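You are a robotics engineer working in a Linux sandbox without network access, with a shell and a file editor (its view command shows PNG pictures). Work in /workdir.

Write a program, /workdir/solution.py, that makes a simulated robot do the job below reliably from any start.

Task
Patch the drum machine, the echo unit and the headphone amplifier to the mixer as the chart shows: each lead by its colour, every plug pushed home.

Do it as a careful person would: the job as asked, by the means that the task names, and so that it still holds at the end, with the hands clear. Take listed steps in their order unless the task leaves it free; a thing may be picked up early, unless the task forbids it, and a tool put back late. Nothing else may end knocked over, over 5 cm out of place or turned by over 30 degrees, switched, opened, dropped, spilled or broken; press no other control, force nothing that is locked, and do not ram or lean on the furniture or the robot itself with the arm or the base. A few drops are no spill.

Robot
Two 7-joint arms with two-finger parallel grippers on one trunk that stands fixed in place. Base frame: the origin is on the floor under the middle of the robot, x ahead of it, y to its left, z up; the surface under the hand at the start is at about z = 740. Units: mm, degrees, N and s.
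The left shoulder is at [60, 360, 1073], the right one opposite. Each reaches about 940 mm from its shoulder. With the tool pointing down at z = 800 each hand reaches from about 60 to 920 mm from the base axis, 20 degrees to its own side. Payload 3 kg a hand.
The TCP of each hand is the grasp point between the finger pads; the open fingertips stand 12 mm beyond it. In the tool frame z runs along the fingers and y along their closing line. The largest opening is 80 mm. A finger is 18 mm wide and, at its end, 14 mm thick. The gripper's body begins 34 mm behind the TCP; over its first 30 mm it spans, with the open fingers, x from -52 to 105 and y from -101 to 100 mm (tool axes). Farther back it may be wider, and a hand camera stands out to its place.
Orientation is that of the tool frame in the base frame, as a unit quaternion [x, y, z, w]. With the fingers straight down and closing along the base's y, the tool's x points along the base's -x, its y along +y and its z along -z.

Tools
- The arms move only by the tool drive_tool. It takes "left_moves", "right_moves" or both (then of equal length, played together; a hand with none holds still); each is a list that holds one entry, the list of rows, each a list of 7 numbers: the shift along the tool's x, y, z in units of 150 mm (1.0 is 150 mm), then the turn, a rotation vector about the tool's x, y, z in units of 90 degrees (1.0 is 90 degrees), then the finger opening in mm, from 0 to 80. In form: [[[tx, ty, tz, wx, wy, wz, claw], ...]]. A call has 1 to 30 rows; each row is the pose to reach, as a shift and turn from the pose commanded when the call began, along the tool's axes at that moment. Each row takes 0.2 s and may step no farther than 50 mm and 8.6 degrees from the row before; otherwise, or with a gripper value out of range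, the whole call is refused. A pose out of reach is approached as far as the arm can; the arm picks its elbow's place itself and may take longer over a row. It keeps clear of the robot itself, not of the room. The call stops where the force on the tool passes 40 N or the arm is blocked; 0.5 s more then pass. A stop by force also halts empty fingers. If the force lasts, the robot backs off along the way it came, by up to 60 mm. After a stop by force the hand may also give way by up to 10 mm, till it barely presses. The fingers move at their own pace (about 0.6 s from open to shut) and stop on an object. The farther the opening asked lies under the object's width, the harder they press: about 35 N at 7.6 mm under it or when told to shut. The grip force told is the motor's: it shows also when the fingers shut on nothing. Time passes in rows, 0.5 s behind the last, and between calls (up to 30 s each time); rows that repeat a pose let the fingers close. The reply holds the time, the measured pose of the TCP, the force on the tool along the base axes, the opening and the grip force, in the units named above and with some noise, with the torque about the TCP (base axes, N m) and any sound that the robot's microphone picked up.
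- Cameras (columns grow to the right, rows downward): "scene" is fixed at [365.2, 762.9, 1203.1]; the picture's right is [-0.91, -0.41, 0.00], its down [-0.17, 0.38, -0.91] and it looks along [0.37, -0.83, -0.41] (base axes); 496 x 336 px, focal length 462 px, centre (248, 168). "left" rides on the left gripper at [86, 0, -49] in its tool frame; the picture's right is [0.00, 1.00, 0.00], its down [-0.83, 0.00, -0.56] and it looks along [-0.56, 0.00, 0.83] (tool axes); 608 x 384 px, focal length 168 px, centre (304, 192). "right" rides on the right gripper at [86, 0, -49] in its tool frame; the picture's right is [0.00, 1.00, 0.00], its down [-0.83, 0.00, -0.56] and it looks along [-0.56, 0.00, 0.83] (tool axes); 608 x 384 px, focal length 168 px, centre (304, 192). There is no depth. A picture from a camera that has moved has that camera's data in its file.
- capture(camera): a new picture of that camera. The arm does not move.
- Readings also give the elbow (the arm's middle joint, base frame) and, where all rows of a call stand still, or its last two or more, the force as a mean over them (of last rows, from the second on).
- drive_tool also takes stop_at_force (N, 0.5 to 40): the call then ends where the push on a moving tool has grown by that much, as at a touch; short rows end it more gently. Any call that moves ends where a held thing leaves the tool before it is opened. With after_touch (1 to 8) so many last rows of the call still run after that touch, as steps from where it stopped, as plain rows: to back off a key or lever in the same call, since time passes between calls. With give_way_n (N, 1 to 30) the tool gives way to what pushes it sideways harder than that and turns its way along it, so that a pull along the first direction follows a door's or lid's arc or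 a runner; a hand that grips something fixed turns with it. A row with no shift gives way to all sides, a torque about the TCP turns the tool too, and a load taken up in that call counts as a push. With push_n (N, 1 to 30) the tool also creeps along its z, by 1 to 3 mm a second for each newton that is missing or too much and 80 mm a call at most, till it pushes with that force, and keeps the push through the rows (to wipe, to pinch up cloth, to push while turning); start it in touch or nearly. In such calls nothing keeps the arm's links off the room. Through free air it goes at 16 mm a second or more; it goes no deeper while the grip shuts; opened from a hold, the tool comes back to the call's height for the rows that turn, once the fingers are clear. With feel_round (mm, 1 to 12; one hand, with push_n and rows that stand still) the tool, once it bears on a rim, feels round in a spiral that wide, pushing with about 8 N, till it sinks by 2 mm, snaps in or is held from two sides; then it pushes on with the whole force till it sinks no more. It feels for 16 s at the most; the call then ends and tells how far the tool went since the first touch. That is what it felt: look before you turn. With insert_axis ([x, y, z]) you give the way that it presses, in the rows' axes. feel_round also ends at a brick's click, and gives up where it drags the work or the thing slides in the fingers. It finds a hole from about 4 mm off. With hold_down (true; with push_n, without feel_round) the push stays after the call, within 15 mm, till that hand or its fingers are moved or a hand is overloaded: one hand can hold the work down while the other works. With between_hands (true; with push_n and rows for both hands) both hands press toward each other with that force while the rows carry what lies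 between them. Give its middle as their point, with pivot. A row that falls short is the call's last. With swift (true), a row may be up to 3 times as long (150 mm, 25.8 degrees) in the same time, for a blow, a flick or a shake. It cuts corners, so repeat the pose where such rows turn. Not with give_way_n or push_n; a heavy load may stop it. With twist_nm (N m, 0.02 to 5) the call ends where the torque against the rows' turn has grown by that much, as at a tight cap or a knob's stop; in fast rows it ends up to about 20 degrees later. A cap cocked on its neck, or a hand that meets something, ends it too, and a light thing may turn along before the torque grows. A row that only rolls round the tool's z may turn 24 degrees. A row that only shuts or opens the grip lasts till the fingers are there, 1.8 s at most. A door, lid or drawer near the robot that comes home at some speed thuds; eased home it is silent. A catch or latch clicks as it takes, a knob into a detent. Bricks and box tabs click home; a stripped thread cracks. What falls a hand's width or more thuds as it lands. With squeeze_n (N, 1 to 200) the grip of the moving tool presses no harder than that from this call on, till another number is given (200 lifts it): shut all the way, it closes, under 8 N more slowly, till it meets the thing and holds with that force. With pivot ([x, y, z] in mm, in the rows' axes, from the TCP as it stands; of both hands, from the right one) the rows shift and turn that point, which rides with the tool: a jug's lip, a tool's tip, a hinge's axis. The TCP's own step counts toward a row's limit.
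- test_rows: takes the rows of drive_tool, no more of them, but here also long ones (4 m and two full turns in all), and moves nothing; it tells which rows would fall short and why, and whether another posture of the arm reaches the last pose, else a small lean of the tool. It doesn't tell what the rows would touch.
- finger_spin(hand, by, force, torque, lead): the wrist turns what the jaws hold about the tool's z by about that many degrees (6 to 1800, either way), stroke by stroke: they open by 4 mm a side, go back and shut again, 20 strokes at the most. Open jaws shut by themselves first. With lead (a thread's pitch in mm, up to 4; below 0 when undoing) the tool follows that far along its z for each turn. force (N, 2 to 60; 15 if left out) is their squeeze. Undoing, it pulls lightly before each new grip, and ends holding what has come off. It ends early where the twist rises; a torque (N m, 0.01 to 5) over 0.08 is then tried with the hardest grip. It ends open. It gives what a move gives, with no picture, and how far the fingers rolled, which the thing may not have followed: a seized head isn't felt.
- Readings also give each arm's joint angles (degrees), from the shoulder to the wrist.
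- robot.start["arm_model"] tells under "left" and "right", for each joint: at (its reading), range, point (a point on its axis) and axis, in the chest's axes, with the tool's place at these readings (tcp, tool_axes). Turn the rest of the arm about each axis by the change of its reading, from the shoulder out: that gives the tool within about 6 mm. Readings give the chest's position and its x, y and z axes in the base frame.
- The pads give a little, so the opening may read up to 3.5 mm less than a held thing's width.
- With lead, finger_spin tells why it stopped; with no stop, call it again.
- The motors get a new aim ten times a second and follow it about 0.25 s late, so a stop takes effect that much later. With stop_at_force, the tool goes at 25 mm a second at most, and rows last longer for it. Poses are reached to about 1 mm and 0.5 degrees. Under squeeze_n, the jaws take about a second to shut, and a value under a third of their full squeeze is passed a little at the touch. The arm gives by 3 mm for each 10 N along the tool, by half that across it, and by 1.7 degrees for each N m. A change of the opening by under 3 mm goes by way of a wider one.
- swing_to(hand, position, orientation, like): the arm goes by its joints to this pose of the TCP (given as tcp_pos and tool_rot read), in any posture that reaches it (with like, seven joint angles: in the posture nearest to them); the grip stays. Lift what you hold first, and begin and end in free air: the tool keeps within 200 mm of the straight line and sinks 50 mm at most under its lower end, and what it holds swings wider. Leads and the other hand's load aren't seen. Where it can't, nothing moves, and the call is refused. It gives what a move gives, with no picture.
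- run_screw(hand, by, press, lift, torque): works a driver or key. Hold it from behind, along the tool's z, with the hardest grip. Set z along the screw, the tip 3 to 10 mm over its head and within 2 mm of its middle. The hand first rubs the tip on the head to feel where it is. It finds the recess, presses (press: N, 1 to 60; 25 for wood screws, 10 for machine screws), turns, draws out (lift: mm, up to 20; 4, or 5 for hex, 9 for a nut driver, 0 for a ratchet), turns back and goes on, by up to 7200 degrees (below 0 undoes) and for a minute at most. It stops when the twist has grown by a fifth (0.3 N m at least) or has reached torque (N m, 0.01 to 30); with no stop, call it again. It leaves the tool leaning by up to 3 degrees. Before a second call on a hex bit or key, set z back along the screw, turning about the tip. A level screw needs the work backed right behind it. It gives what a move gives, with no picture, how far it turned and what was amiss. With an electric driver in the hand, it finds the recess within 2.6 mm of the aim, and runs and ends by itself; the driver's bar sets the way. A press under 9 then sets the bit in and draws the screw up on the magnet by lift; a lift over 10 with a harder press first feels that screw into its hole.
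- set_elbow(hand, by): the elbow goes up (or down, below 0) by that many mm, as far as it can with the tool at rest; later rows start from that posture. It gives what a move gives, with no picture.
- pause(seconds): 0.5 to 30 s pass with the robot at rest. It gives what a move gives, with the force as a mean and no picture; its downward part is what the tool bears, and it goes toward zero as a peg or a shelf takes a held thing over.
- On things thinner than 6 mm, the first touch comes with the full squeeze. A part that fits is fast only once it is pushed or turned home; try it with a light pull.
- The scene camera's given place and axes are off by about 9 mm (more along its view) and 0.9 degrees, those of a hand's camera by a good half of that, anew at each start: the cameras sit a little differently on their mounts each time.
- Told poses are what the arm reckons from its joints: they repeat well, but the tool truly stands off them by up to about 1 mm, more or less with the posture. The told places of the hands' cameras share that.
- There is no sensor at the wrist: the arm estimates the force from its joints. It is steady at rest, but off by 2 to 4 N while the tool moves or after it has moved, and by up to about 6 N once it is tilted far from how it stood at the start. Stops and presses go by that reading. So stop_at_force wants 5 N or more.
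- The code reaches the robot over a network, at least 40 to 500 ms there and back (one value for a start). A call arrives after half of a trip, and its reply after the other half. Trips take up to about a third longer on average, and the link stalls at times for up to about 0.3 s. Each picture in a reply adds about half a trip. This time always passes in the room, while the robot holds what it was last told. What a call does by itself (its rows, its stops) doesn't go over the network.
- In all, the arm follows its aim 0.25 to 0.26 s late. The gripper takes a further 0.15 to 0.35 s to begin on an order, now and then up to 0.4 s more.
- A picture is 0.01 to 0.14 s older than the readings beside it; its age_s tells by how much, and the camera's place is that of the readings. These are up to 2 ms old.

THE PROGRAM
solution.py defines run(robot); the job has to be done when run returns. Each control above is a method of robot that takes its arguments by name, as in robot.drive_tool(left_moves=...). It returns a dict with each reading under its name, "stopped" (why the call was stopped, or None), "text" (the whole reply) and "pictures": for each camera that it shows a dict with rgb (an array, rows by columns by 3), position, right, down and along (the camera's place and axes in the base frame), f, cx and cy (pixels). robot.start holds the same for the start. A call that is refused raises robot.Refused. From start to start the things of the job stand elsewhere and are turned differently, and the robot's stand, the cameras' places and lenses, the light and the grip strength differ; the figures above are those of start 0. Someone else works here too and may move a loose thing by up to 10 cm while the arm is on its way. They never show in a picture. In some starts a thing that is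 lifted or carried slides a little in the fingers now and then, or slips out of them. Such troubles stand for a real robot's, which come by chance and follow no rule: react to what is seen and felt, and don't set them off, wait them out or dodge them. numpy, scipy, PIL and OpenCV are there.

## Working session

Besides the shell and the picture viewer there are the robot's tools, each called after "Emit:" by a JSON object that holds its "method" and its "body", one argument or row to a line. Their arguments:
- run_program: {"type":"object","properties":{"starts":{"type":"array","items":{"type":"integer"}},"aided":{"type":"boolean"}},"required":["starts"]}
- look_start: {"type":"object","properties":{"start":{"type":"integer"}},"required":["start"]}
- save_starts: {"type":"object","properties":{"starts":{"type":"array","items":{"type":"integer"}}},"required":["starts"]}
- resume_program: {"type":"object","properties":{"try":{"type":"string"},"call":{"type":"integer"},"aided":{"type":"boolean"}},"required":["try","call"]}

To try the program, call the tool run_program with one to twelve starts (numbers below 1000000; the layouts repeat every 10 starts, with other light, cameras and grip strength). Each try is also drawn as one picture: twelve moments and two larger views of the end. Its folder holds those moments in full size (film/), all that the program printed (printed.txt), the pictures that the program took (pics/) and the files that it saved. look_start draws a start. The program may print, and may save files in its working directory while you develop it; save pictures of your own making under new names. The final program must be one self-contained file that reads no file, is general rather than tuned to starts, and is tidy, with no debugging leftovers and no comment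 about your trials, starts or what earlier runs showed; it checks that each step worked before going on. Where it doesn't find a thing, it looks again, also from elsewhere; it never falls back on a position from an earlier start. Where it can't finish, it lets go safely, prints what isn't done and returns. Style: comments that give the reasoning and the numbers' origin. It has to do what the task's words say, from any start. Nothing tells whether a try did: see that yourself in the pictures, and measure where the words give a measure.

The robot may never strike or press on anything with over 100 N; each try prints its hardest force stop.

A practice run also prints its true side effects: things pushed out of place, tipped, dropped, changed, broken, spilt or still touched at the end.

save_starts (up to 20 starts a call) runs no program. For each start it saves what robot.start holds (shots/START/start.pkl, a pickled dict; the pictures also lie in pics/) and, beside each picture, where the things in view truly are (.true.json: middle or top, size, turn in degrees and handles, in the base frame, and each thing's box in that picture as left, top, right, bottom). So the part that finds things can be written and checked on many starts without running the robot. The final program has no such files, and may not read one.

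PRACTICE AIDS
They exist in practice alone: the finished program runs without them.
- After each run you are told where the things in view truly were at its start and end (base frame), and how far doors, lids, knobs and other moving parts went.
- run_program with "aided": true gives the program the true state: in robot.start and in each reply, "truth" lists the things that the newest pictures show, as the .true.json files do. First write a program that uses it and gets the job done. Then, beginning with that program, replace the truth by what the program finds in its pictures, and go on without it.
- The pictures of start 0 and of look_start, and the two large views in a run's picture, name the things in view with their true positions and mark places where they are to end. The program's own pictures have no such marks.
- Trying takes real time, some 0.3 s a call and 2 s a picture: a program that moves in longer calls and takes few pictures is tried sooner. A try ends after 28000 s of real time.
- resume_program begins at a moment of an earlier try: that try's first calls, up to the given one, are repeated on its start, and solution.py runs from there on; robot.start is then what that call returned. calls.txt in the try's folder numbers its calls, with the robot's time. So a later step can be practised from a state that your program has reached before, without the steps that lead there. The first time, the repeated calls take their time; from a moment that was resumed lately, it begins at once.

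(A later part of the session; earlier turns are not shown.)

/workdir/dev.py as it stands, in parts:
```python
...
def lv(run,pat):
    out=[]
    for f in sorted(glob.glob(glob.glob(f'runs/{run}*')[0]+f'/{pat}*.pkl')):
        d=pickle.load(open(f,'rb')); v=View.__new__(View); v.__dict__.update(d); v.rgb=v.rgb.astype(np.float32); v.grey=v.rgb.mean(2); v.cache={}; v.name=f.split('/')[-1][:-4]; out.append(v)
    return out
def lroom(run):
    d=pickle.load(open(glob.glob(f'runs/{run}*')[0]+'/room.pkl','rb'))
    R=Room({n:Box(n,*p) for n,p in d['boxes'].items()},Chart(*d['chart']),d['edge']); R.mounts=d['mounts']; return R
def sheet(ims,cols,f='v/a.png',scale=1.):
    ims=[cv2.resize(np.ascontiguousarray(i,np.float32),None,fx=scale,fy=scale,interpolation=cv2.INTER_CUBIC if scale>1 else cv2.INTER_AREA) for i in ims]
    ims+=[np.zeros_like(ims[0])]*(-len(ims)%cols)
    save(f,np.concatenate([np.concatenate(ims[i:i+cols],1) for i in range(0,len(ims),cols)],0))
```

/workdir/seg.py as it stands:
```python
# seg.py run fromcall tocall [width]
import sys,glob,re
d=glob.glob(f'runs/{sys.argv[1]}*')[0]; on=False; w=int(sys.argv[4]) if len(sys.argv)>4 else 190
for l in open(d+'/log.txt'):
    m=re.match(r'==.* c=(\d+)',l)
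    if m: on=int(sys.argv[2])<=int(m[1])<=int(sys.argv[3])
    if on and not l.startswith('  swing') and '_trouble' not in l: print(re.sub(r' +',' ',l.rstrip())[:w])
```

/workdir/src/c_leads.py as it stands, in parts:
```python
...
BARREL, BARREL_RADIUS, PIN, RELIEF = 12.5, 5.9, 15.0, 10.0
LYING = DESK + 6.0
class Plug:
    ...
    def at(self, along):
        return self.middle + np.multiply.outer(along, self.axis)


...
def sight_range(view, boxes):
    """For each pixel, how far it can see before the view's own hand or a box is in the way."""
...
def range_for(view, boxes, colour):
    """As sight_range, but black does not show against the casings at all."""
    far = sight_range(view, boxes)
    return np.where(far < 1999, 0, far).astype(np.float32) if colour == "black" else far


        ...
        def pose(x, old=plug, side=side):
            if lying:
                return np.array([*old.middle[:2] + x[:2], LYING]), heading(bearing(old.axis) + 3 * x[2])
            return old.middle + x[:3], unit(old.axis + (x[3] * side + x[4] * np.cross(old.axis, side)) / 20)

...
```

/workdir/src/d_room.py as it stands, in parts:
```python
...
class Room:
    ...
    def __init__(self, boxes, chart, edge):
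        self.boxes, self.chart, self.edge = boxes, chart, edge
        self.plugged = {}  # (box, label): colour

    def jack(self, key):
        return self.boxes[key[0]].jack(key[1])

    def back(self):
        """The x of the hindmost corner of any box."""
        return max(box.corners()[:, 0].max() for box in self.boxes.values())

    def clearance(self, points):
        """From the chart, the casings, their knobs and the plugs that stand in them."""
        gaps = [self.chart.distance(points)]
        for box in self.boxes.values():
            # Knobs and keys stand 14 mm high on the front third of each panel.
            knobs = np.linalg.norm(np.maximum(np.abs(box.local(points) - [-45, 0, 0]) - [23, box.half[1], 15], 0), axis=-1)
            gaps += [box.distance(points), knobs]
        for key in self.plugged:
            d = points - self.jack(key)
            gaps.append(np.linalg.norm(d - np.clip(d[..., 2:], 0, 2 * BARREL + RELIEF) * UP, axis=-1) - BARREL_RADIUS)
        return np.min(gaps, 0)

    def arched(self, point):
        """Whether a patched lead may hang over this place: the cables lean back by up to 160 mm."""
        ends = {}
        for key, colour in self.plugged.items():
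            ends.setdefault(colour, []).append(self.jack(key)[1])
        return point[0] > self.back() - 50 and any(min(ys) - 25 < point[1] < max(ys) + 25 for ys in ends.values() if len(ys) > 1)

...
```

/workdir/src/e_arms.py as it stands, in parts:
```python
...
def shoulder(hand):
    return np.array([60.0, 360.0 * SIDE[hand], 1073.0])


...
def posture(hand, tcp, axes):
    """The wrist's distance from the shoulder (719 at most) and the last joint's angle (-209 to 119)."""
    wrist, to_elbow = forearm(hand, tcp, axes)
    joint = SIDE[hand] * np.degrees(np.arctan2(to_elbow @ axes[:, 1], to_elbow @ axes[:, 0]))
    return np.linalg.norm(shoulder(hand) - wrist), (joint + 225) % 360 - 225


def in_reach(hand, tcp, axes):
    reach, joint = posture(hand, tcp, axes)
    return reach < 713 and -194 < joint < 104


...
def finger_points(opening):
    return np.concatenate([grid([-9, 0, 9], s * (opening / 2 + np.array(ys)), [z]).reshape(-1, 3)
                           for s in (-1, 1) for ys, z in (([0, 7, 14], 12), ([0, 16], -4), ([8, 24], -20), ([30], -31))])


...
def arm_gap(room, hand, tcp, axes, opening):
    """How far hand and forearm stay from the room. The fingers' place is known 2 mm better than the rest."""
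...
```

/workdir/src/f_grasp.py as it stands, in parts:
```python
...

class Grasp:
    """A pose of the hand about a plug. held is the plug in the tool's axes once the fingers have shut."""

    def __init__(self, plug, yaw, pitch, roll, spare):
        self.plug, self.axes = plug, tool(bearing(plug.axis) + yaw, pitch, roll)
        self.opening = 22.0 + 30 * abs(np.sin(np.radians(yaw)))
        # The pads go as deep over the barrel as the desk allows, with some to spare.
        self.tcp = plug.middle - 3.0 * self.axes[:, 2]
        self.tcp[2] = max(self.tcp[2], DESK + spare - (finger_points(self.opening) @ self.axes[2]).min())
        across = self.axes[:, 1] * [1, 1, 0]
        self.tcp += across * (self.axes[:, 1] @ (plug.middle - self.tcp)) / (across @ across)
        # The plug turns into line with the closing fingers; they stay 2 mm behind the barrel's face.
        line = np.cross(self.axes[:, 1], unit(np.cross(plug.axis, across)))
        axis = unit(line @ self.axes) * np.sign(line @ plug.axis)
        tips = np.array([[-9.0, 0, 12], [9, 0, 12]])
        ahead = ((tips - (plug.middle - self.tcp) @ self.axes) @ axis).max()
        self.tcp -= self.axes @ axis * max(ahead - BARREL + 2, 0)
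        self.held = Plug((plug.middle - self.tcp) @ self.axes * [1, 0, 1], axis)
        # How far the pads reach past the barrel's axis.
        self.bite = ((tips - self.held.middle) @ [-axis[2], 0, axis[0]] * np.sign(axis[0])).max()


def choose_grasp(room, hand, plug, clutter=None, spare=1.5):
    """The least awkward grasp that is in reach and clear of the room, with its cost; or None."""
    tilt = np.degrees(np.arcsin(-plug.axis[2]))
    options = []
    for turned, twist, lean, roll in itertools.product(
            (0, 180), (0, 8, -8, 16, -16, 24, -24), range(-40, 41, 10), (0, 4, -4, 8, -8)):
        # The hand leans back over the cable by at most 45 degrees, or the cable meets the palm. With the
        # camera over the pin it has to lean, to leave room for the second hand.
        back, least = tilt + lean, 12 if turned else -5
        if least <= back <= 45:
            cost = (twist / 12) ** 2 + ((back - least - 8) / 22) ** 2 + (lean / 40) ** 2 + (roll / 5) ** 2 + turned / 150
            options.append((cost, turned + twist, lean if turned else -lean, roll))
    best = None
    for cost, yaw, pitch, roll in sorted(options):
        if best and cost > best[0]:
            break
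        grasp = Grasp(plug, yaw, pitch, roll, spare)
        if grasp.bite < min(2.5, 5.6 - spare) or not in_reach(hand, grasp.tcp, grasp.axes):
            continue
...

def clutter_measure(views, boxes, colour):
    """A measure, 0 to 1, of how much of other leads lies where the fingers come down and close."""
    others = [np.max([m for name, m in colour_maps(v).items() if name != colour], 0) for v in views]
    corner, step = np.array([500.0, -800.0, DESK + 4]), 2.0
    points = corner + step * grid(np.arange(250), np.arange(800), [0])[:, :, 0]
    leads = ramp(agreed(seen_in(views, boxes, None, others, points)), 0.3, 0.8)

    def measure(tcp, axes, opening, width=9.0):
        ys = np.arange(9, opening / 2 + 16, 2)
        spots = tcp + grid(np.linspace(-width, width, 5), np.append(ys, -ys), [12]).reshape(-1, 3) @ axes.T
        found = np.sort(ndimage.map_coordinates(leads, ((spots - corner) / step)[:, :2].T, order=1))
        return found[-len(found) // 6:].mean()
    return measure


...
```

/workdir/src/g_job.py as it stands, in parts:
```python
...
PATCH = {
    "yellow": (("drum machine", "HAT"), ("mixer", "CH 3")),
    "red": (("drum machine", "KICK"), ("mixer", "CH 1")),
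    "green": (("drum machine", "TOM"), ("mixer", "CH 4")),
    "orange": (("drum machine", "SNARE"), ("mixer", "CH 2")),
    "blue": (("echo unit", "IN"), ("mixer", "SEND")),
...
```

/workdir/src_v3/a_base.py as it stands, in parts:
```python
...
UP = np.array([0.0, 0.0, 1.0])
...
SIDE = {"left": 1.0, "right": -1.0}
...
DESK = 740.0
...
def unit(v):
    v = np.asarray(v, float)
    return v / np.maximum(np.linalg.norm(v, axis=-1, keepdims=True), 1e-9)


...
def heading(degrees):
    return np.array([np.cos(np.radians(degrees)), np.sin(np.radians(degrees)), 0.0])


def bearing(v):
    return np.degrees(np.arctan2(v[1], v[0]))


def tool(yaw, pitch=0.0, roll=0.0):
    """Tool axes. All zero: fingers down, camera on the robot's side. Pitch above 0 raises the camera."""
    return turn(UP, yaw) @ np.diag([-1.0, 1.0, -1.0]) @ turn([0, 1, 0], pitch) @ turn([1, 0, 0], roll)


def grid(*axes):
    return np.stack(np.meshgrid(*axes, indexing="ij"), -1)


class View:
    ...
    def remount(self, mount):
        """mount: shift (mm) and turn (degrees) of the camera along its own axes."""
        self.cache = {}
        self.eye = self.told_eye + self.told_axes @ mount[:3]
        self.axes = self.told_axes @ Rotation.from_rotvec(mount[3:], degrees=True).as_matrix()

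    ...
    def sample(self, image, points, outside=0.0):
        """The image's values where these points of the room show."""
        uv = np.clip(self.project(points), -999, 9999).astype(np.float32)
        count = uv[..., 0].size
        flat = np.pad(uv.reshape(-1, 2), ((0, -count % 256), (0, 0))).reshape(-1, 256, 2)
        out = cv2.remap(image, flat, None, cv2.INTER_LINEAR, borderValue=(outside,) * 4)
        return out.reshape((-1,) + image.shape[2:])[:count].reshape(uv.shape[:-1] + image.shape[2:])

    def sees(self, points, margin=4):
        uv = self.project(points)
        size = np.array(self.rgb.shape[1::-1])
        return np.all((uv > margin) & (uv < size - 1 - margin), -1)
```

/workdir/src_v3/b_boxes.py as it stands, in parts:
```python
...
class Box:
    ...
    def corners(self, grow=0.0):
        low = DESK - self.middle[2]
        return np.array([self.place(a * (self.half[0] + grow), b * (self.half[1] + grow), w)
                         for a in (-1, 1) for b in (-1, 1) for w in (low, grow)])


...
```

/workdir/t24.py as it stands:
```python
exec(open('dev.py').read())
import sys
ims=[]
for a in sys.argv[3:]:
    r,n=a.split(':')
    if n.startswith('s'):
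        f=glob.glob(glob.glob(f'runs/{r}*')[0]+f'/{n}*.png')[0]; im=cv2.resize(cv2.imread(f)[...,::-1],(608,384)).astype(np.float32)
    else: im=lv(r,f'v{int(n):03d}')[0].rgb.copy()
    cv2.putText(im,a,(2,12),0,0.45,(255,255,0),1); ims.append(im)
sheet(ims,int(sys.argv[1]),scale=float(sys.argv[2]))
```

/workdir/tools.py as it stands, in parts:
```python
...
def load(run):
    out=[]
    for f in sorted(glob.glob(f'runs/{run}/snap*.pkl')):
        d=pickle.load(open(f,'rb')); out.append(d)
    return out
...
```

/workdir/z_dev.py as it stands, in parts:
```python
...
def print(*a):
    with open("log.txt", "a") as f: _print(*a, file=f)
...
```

View /workdir/runs/024_start20/film.png

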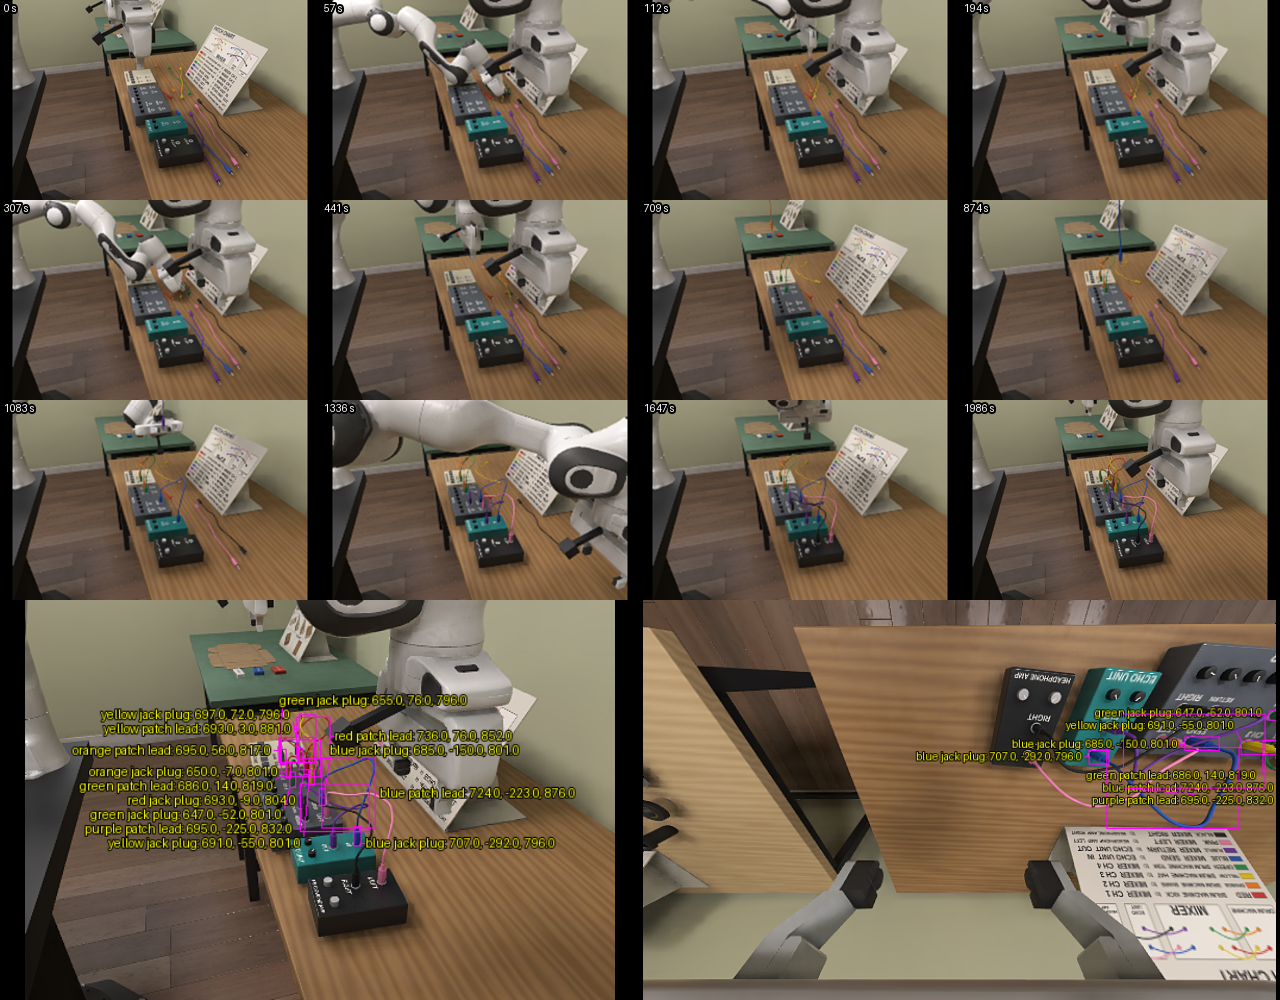

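```bash
cd /workdir && cat > t36.py <<'E'
exec(open('dev.py').read())
P=pickle.load(open('plugs.pkl','rb'))
for s in range(10):
    R=lroom(f'017_start1{s}')
    print('layout',s,'chart',R.chart.foot[:2],R.chart.yaw,'back',round(R.back()))
    for c in PATCH:
        hand='left' if PATCH[c][0][0]=='drum machine' else 'right'
        for m,a in sorted(P[s][c],key=lambda p:-SIDE[hand]*p[0][1]):
            p=Plug(m,a); std=choose_grasp(R,hand,p)
            if std and std[0]<3.5: break
            res=[]
            for over in (1,-1):
                found=None
                for tw in range(0,73,8):
                    for sg,turned,lean,roll in itertools.product((1,-1),(0,180),range(0,41,5),(0,4,-4,8,-8)):
                        l=lean*over
                        if over>0 and turned and l<12: continue
                        g=Grasp(p,turned+sg*tw,l if turned else -l,roll,1.5)
                        if g.bite>=2.5 and posture(hand,g.tcp,g.axes)[0]<709 and in_reach(hand,g.tcp,g.axes) and arm_gap(R,hand,g.tcp,g.axes,g.opening)>7:
                            found=(sg*tw,turned,lean,roll); break
                    if found: break
                res.append(found)
            print('  ',c,m[:2].round(),round(bearing(a)),'std',std and round(std[0],1),'over cable',res[0],'over pin',res[1])
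E
time python t36.py
```

```text
layout 0 chart [916.23 -44.  ] -1.0 back 735
   yellow [926. 247.] 75 std None over cable (-56, 180, 40, -4) over pin None
   yellow [812. -63.] -109 std None over cable (72, 180, 30, 0) over pin (-72, 0, 35, 0)
layout 1 chart [ 931.85 -122.  ] -8.0 back 724
   black [ 715. -435.] 12 std None over cable (-64, 0, 0, 0) over pin (-64, 0, 0, 0)
   black [ 850. -120.] 94 std 3.6 over cable (-16, 0, 20, 4) over pin (40, 0, 35, 4)
layout 2 chart [970.65  36.  ] -12.0 back 732
   black [ 707. -394.] 4 std None over cable (-64, 0, 0, 0) over pin (-64, 0, 0, 0)
layout 3 chart [ 935.49 -142.  ] 9.0 back 733
   green [908. 412.] 84 std 7.7 over cable (-24, 180, 40, -4) over pin (48, 0, 40, 4)
   green [870.  83.] -95 std 7.7 over cable (48, 0, 30, 0) over pin (-56, 0, 40, -4)
layout 4 chart [992.4 -72. ] 9.0 back 738
   green [930. 358.] 80 std None over cable (-48, 180, 40, -4) over pin None
   green [872.  32.] -99 std None over cable None over pin None
   black [ 886. -410.] -86 std 4.4 over cable (16, 0, 30, -4) over pin (-32, 0, 30, -4)
   black [870. -77.] 92 std 7.7 over cable (-24, 180, 40, -4) over pin (72, 0, 35, 0)
layout 5 chart [964.9 -58. ] -6.0 back 730
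   green [913. 204.] 78 std None over cable (-48, 180, 40, -4) over pin None
   green [ 842. -116.] 76 std None over cable None over pin None
   black [ 876. -229.] 96 std 6.0 over cable (-24, 0, 25, 4) over pin (24, 0, 35, 4)
layout 6 chart [942.55 -80.  ] 11.0 back 736
layout 7 chart [ 918.95 -228.  ] 5.0 back 718
   black [ 911. -529.] -83 std None over cable (40, 180, 35, 4) over pin None
   black [ 871. -197.] 96 std None over cable (-40, 180, 40, -4) over pin (40, 0, 35, 4)
layout 8 chart [ 907.1 -232. ] 2.0 back 743
   black [ 887. -493.] -87 std None over cable (48, 180, 40, 4) over pin (-40, 0, 35, -4)
   black [ 878. -160.] 92 std None over cable (-64, 0, 30, 0) over pin (72, 0, 25, 0)
layout 9 chart [955.35 -36.  ] 10.0 back 723
   green [881. 201.] 91 std None over cable (-40, 180, 35, -4) over pin (16, 0, 35, 4)
   green [ 886. -125.] 94 std None over cable None over pin None
real	0m29.172s
user	0m28.634s
sys	0m0.116s
```

```bash
cd /workdir && python seg.py 024_start26 578 700 230; grep -c pop runs/0{17,2}*/log.txt 2>/dev/null | grep -v ':0'; sed -n 612,640p runs/024_start26/calls.txt | tr '\n' ';'; ls runs/024_start26/*.png; grep trouble runs/024_start26/log.txt | cut -c1-200
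```

```text
== pink LEFT wide=False t=1013 c=578 v=88
 plugs [ 852.6 -422.1 746. ] b-84 z0.00 s0.95; plans 1.0 [ 852.5 -421.6 754.9] [-10. -1. 0. -84.]; t=1024 c=586
 note spares (1.5,) [ 852.6 -422.9 746. ] 0.9634404404368924 [ 852.5 -422.3 754.9]
 note run up 0.0
 plugs [ 731. -60.9 1083.8] b0 z-1.00 s0.97; plans t=1091 c=621
pink lead: stopped in row 2 (left hand): the held thing left the tool; the commanded pose is now the measured one
 lay_down right pink
The right hand was held up on its way clear: the right hand fell short of [ 758. -280. 1335.]
== pink LEFT wide=True t=1121 c=638 v=98
 ! thud 1123.8 639
 plugs [ 936.4 -661.9 746. ] b77 z0.00 s0.95; [ 714.4 -583.9 746. ] b102 z0.00 s0.93; plans 1.1 [ 714.4 -583.9 753.5] [ 0. -0. 0. 102.]; t=1149 c=662
 note spares (1.5,) [ 714.3 -583.7 746. ] 0.9416809090351774 [ 714.3 -583.7 753.5]
 note run up 0.0 [ 50.6 -15.6 0. ] [-53.5 136.2 30.7]
 plugs [ 724. -61.2 1087.1] b-84 z-0.89 s0.98; [ 692.8 -51.1 1084.4] b-30 z-0.31 s0.58; plans t=1216 c=694
 aim right ('headphone amp', 'LEFT')
 push [-0.5 -0.1 1.7] [-0.7, -0.7, -5.9] stop t=1242 c=711
 push [-0.1 -0.1 -0.3] [-0.9, -1.9, -1.6] stop SNAP t=1244 c=712
 aim right ('mixer', 'LEFT')
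 push [-0.5 -0.2 4.1] [-0.2, -0.7, -2.1] stop t=1278 c=734
 push [-0.4 0. -0.2] [0.0, -1.0, -1.0] stop SNAP t=1280 c=735
runs/024_start24/log.txt:3
612 1077.3 s drive_tool;613 1078.9 s drive_tool;614 1080.2 s drive_tool;615 1081.4 s drive_tool;616 1084.3 s drive_tool;617 1085.9 s drive_tool;618 1089.7 s pause;619 1089.8 s capture;620 1091.1 s drive_tool;621 1091.2 s capture;622 1094.0 s drive_tool;623 1095.2 s drive_tool;624 1096.8 s drive_tool;625 1097.5 s drive_tool;626 1097.6 s capture;627 1097.7 s capture;628 1097.8 s capture;629 1099.4 s drive_tool;630 1101.2 s drive_tool;631 1105.5 s drive_tool;632 1106.9 s swing_to;633 1109.8 s drive_tool;634 1111.0 s drive_tool;635 1112.6 s drive_tool;636 1115.1 s drive_tool;637 1119.1 s drive_tool;638 1120.6 s swing_to;639 1123.8 s drive_tool;640 1123.8 s capture;runs/024_start26/film.png
runs/024_start26/s098_trouble.png
  [v097_l_trouble t=1098 c=625 w=0.0 F=[0.9, -0.3, 2.7] M=[0.14, 0.3, -0.17] q3=24.3]
  [v098_r_trouble t=1098 c=625 w=11.0 F=[-1.0, 2.3, -2.9] M=[0.1, -0.08, -0.59] q3=-6.8]
```

```bash
cd /workdir && python t24.py 3 0.9 024_start26:95 024_start26:96 024_start26:97 024_start26:98 024_start26:s098 024_start26:99 024_start26:100 024_start26:101 024_start26:102; python - <<'E'
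exec(open('dev.py').read())
for n in range(93,100):
    v=lv('024_start26',f'v{n:03d}')[0]; print(v.name,v.tcp,v.told[v.hand+'_joint angles'],v.told.get('right_tcp_pos'))
E
```

```text
v093_r_take [ 850.3 -403.7  859. ] [18.6, 67.7, -39.0, 53.7, 28.2, 66.0, 73.4] [850.3, -403.7, 859.0]
v094_r_take [ 852.2 -413.6  796.9] [15.6, 74.5, -36.9, 49.1, 28.6, 62.9, 74.6] [852.2, -413.6, 796.9]
v095_l_find_hanging [ 605.3  -71.7 1163.2] [9.6, 7.7, 27.0, 112.9, 119.1, 31.4, -132.5] [700.2, 0.1, 1379.7]
v096_l_find_hanging [ 643.8   -9.2 1162.6] [2.4, 10.7, 21.6, 110.9, 97.0, 52.5, -120.8] [700.1, 0.7, 1380.1]
v097_l_trouble [ 731.6  -58.3 1058.1] [1.7, 47.4, 24.3, 81.4, 95.6, 71.4, -132.4] [700.5, -0.5, 1379.2]
v098_r_trouble [ 700.5   -0.5 1379.2] [17.1, 32.2, -6.8, 53.6, 83.8, 91.3, 94.2] [700.5, -0.5, 1379.2]
v099_r_scan [ 791.2 -669.2  921.6] [-21.9, 59.6, -2.1, 47.4, 2.1, 72.8, -24.0] [791.2, -669.2, 921.6]
```

View /workdir/v/a.png

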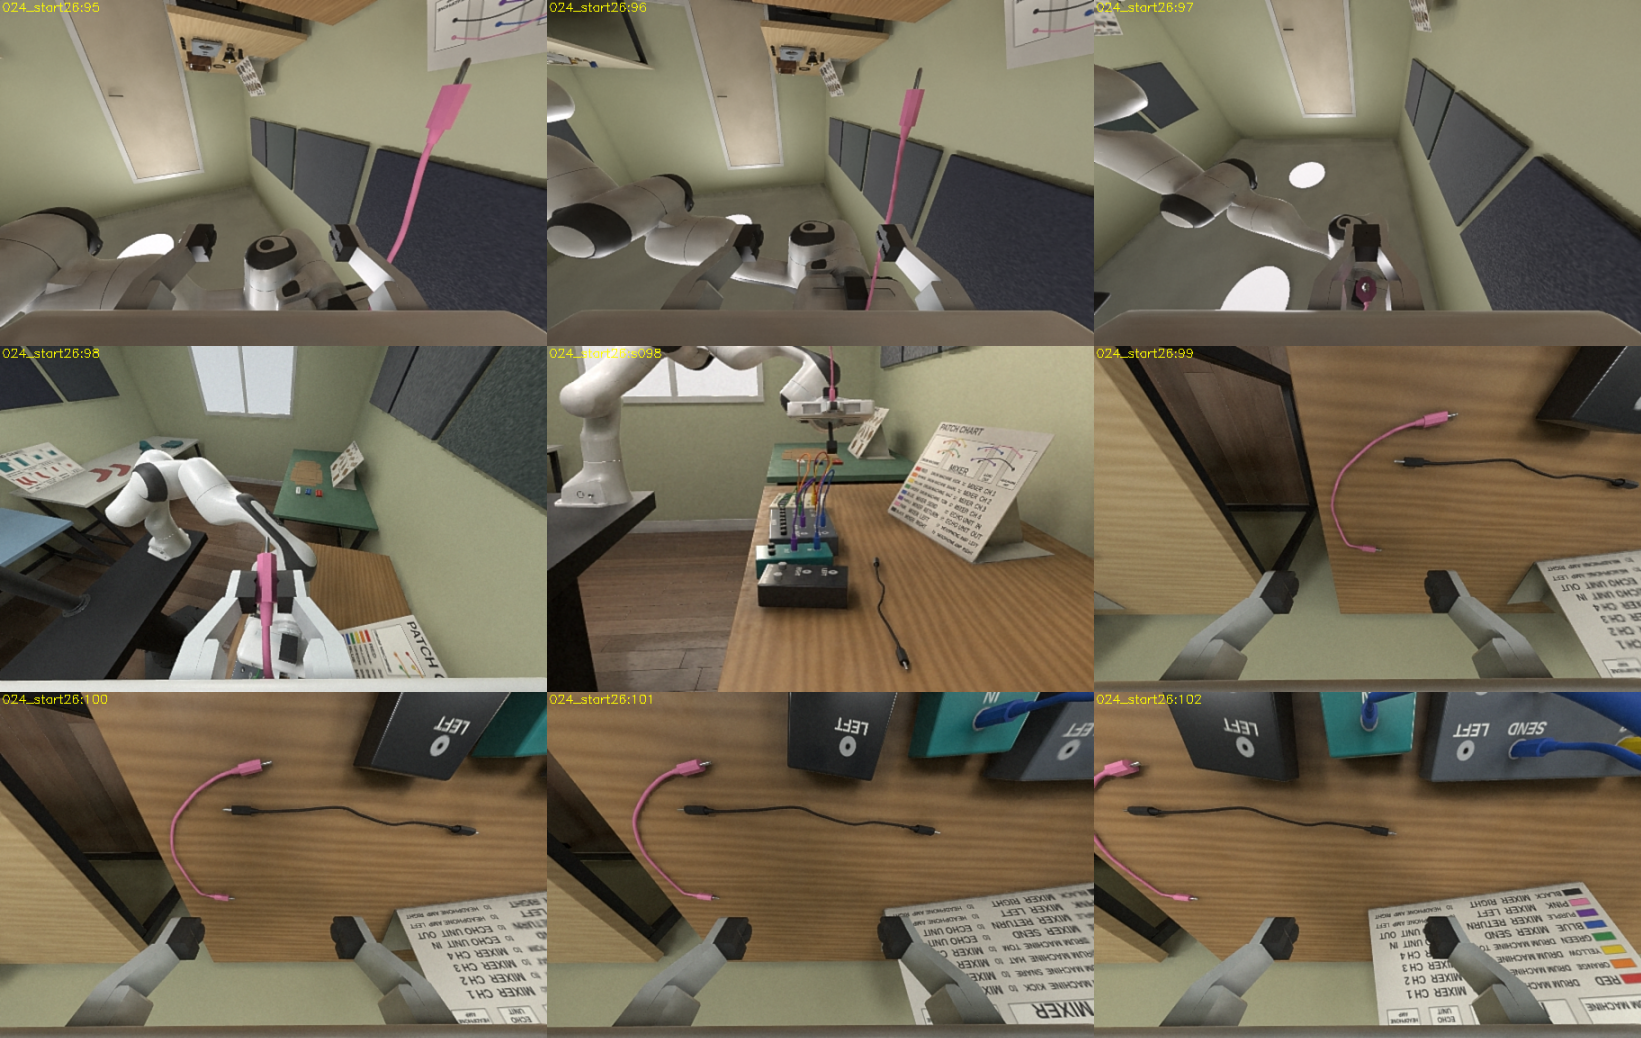

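```bash
cd /workdir && cat > t37.py <<'E'
exec(open('dev.py').read())
ims=[]
for s in range(10):
    r=f'017_start1{s}'; R=lroom(r)
    V=lv(r,'v0[01]')[:16]
    for v in V: v.remount(R.mounts[v.hand])
    pts=grid(np.arange(1150,480,-4.),np.arange(900,-1000,-4.),[DESK])[:,:,0]
    rows=np.array([np.where((v.sample(sight_range(v,R.boxes),pts)>1999)[...,None]&v.sees(pts)[...,None],v.sample(v.rgb,pts),np.nan) for v in V])
    im=np.nan_to_num(np.nanmedian(rows,0)).astype(np.float32)
    for y in (600,700,-600,-700,-800): im[::3,(900-y)//4]=255
    ys=[c[1] for b in R.boxes.values() for c in b.corners()]
    cv2.putText(im,f'{s} mid {(min(ys)+max(ys))/2:.0f} {min(ys):.0f} {max(ys):.0f} e{R.edge:.0f}',(2,12),0,0.45,(255,255,0),1)
    ims.append(im)
sheet(ims,2,scale=1.5)
E
python t37.py 2>/dev/null
```

```text
(no output)
```

View /workdir/v/a.png

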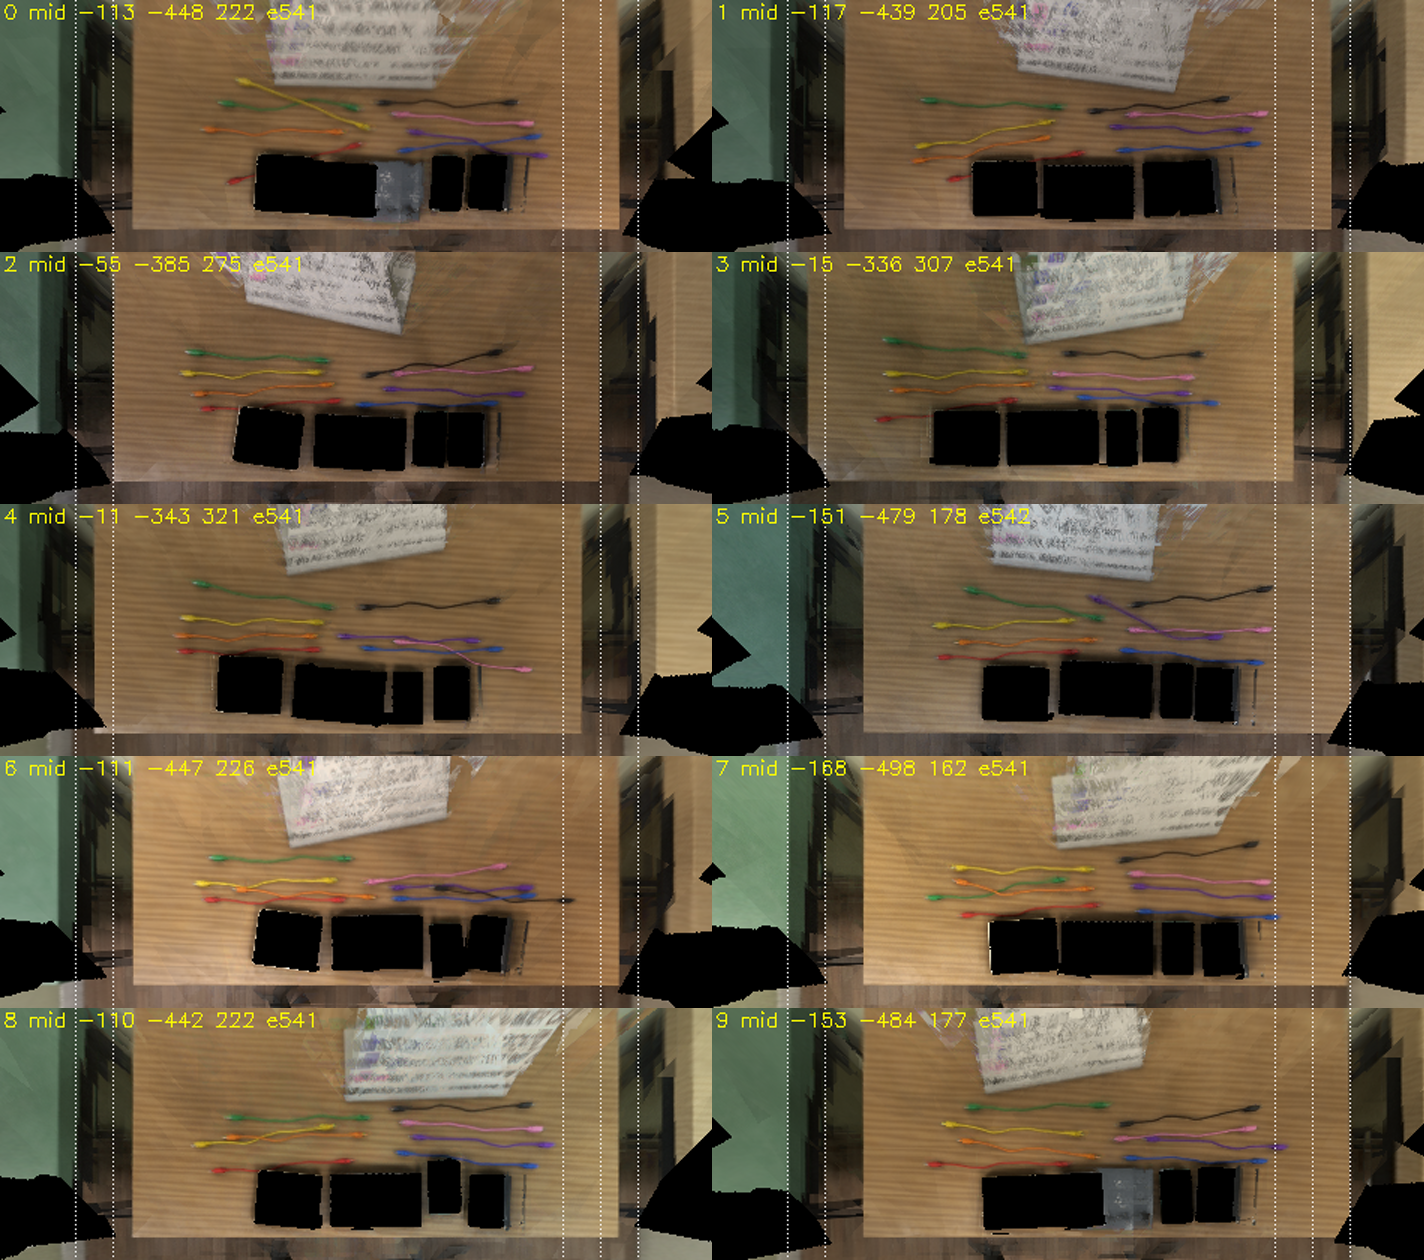

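```bash
cd /workdir
python - <<'E'
import re
def sub(f,a,b,n=1):
    s=open(f).read(); assert s.count(a)>=1,(f,a); open(f,'w').write(s.replace(a,b,n))
f='src/f_grasp.py'
s=open(f).read()
a=s.index('class Grasp:'); b=s.index('def clutter_measure')
s=s[:a]+'''class Grasp:
    """A pose of the hand about a plug. held is the plug in the tool's axes once the fingers have shut."""

    def __init__(self, plug, yaw, pitch, roll, spare):
        self.plug, self.axes = plug, tool(bearing(plug.axis) + yaw, pitch, roll)
        twist = abs((yaw + 90) % 180 - 90)
        self.opening = 22.0 + 0.6 * twist
        # The pads go as deep over the barrel as the desk allows, with some to spare.
        self.tcp = plug.middle - 3.0 * self.axes[:, 2]
        self.tcp[2] = max(self.tcp[2], DESK + spare - (finger_points(self.opening) @ self.axes[2]).min())
        across = self.axes[:, 1] * [1, 1, 0]
        self.tcp += across * (self.axes[:, 1] @ (plug.middle - self.tcp)) / (across @ across)
        # Up to 30 degrees the plug turns into line with the closing fingers; they stay 2 mm behind the barrel's face.
        line = np.cross(self.axes[:, 1], unit(np.cross(plug.axis, across)))
        axis = unit(line @ self.axes) * np.sign(line @ plug.axis)
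        tips = np.array([[-9.0, 0, 12], [9, 0, 12]])
        ahead = ((tips - (plug.middle - self.tcp) @ self.axes) @ axis).max()
        self.tcp -= self.axes @ axis * max(ahead - BARREL + 2, 0) * (twist < 30)
        self.held = Plug((plug.middle - self.tcp) @ self.axes * [1, 0, 1], axis)
        # How far the pads reach past the barrel's axis.
        self.bite = ((tips - self.held.middle) @ [-axis[2], 0, axis[0]] * np.sign(axis[0])).max()


def square_grips(plug):
    """(cost, yaw, pitch, roll) of the grips from which a plug can be handed over."""
    tilt = np.degrees(np.arcsin(-plug.axis[2]))
    for turned, twist, lean, roll in itertools.product((0, 180), range(-24, 25, 8), range(-40, 41, 10), range(-8, 9, 4)):
        # The hand leans back over the cable by at most 45 degrees, or the cable meets the palm. With the
        # camera over the pin it has to lean, to leave room for the second hand.
        back, least = tilt + lean, 12 if turned else -5
        if least <= back <= 45:
            cost = (twist / 12) ** 2 + ((back - least - 8) / 22) ** 2 + (lean / 40) ** 2 + (roll / 5) ** 2 + turned / 150
            yield cost, turned + twist, lean if turned else -lean, roll


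def askew_grips(plug):
    """Grips that only have to move a plug. Across the barrel's corners the hand can slant toward its shoulder,
    which reaches 70 mm farther, and its palm passes the chart."""
    for turned, twist, pitch, roll in itertools.product((0, 180), range(-72, 73, 8), range(-40, 41, 5), (-4, 0, 4)):
        yield (twist / 30) ** 2 + (pitch / 35) ** 2 + (roll / 5) ** 2, turned + twist, pitch, roll


def choose_grasp(room, hand, plug, grips=square_grips, clutter=None, spare=1.5, most=np.inf):
    """The least awkward grasp that is in reach and clear of the room, with its cost; or None."""
    best = None
    for cost, yaw, pitch, roll in sorted(grips(plug)):
        if cost > most:
            break
        grasp = Grasp(plug, yaw, pitch, roll, spare)
        if grasp.bite < min(2.5, 5.6 - spare) or not in_reach(hand, grasp.tcp, grasp.axes):
            continue
        gap = arm_gap(room, hand, grasp.tcp, grasp.axes, grasp.opening)
        cost += max(12 - gap, 0) / 4 + (6 * clutter(grasp.tcp, grasp.axes, grasp.opening) if clutter else 0)
        if gap > 4 and cost < most:
            best, most = (cost, grasp), cost
    return best


def handy(room, hand, plug, margin):
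    """Whether the plug is easy to grip, even if it should lie by that margin farther off."""
    farther = Plug(plug.middle + margin * unit((plug.middle - shoulder(hand)) * [1, 1, 0]), plug.axis)
    return not room.arched(plug.middle) and choose_grasp(room, hand, farther, most=5) is not None


def choose_place(room, later, hand, taker, grasp, others):
    """Where the hand can move its plug so that the lead will be handy for the taker in the later room, as a pose."""
    plug, others = grasp.plug, np.reshape([other.middle for other in others], (-1, 3))
    # The cable's far third stays where it is, and the rest is pulled straight.
    tail = plug.at(-220) * [1, 1, 0] + LYING * UP
    start = plug.middle * [1, 1, 0] + LYING * UP

    def pose_for(goal):
        upright = tool(bearing(-grasp.axes[:, 0]))
        for axes in (grasp.axes, Rotation.from_matrix([grasp.axes, upright]).mean().as_matrix()):
            tcp = grasp.tcp + goal - start + 10 * UP
            if in_reach(hand, tcp, axes) and all(arm_gap(room, hand, p, axes, grasp.opening) > 4
                                                 for p in np.linspace(grasp.tcp + 15 * UP, tcp, 4)[1:]):
                return tcp, axes
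        return None

    def cost(goal):
        """Short ways are best, and the lead should pass 30 mm from the other plugs."""
        along = np.clip((others - tail) @ unit(goal - tail), 0, np.linalg.norm(goal - tail) + 25)
        gaps = np.linalg.norm(tail + np.outer(along, unit(goal - tail)) - others, axis=1)
        return np.linalg.norm(goal - start) + 12 * np.maximum(32 - gaps, 0).sum()

    goals = [goal for goal in start + grid(np.arange(-180, 121, 12), np.arange(-192, 193, 24), [0]).reshape(-1, 3)
             if room.on_desk(goal) and np.linalg.norm(goal - tail) > 205 and np.linalg.norm(goal - start) > 25]
    for goal in sorted(goals, key=cost)[:120]:
        if (pose := pose_for(goal)) and handy(later, taker, Plug(goal, goal - tail), 12):
            return pose
    # Pulled along by this plug, the lead brings its other plug nearer.
    along = [start + way * heading(bearing(plug.axis) + angle) for way in (140, 100, 60) for angle in (0, 15, -15, 30, -30)]
    return next(filter(None, (pose_for(goal) for goal in along if room.on_desk(goal))), None)


'''+s[b:]
open(f,'w').write(s)

f='src/d_room.py'
sub(f,'''        self.plugged = {}  # (box, label): colour
''','''        self.plugged = {}  # (box, label): colour
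        # The desk is 1300 mm wide, and the row of boxes stands at its middle within 20 mm.
        ys = [corner[1] for box in boxes.values() for corner in box.corners()]
        self.middle = (min(ys) + max(ys)) / 2
''')
sub(f,'''    def clearance(self, points):''','''    def on_desk(self, point):
        return point[0] > self.edge + 40 and abs(point[1] - self.middle) < 580

    def clearance(self, points):''')
sub(f,'min(ys) - 25 < point[1] < max(ys) + 25','min(ys) - 45 < point[1] < max(ys) + 45')

f='src/c_leads.py'
sub(f,'''    far = sight_range(view, boxes)
    return np.where(far < 1999, 0, far).astype(np.float32) if colour == "black" else far
''','''    far = sight_range(view, boxes)
    return cv2.erode(np.where(far < 1999, 0, far).astype(np.float32), np.ones((5, 5))) if colour == "black" else far
''')
E
grep -n "choose_grasp\|choose_stroke" src/*.py
```

```text
src/f_grasp.py:47:def choose_grasp(room, hand, plug, grips=square_grips, clutter=None, spare=1.5, most=np.inf):
src/f_grasp.py:66:    return not room.arched(plug.middle) and choose_grasp(room, hand, farther, most=5) is not None
src/f_grasp.py:147:def choose_stroke(room, hand, plugs):
src/f_grasp.py:165:            if found and choose_grasp(room, hand, Plug(plug.middle + (way - 8) * push, plug.axis)):
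src/g_job.py:233:        plan = next(filter(None, (choose_grasp(self.room, hand, plugs[0], clutter, spare) for spare in spares)), None)
src/g_job.py:483:        plans = [choose_grasp(room, hand, plug, clutter) for plug in plugs
src/g_job.py:490:            stroke = choose_stroke(room, hand, [plug for plug in plugs[:2] if not room.arched(plug.middle)])
src/g_job.py:492:                stroke = choose_stroke(room, hand, plugs[:2])
```

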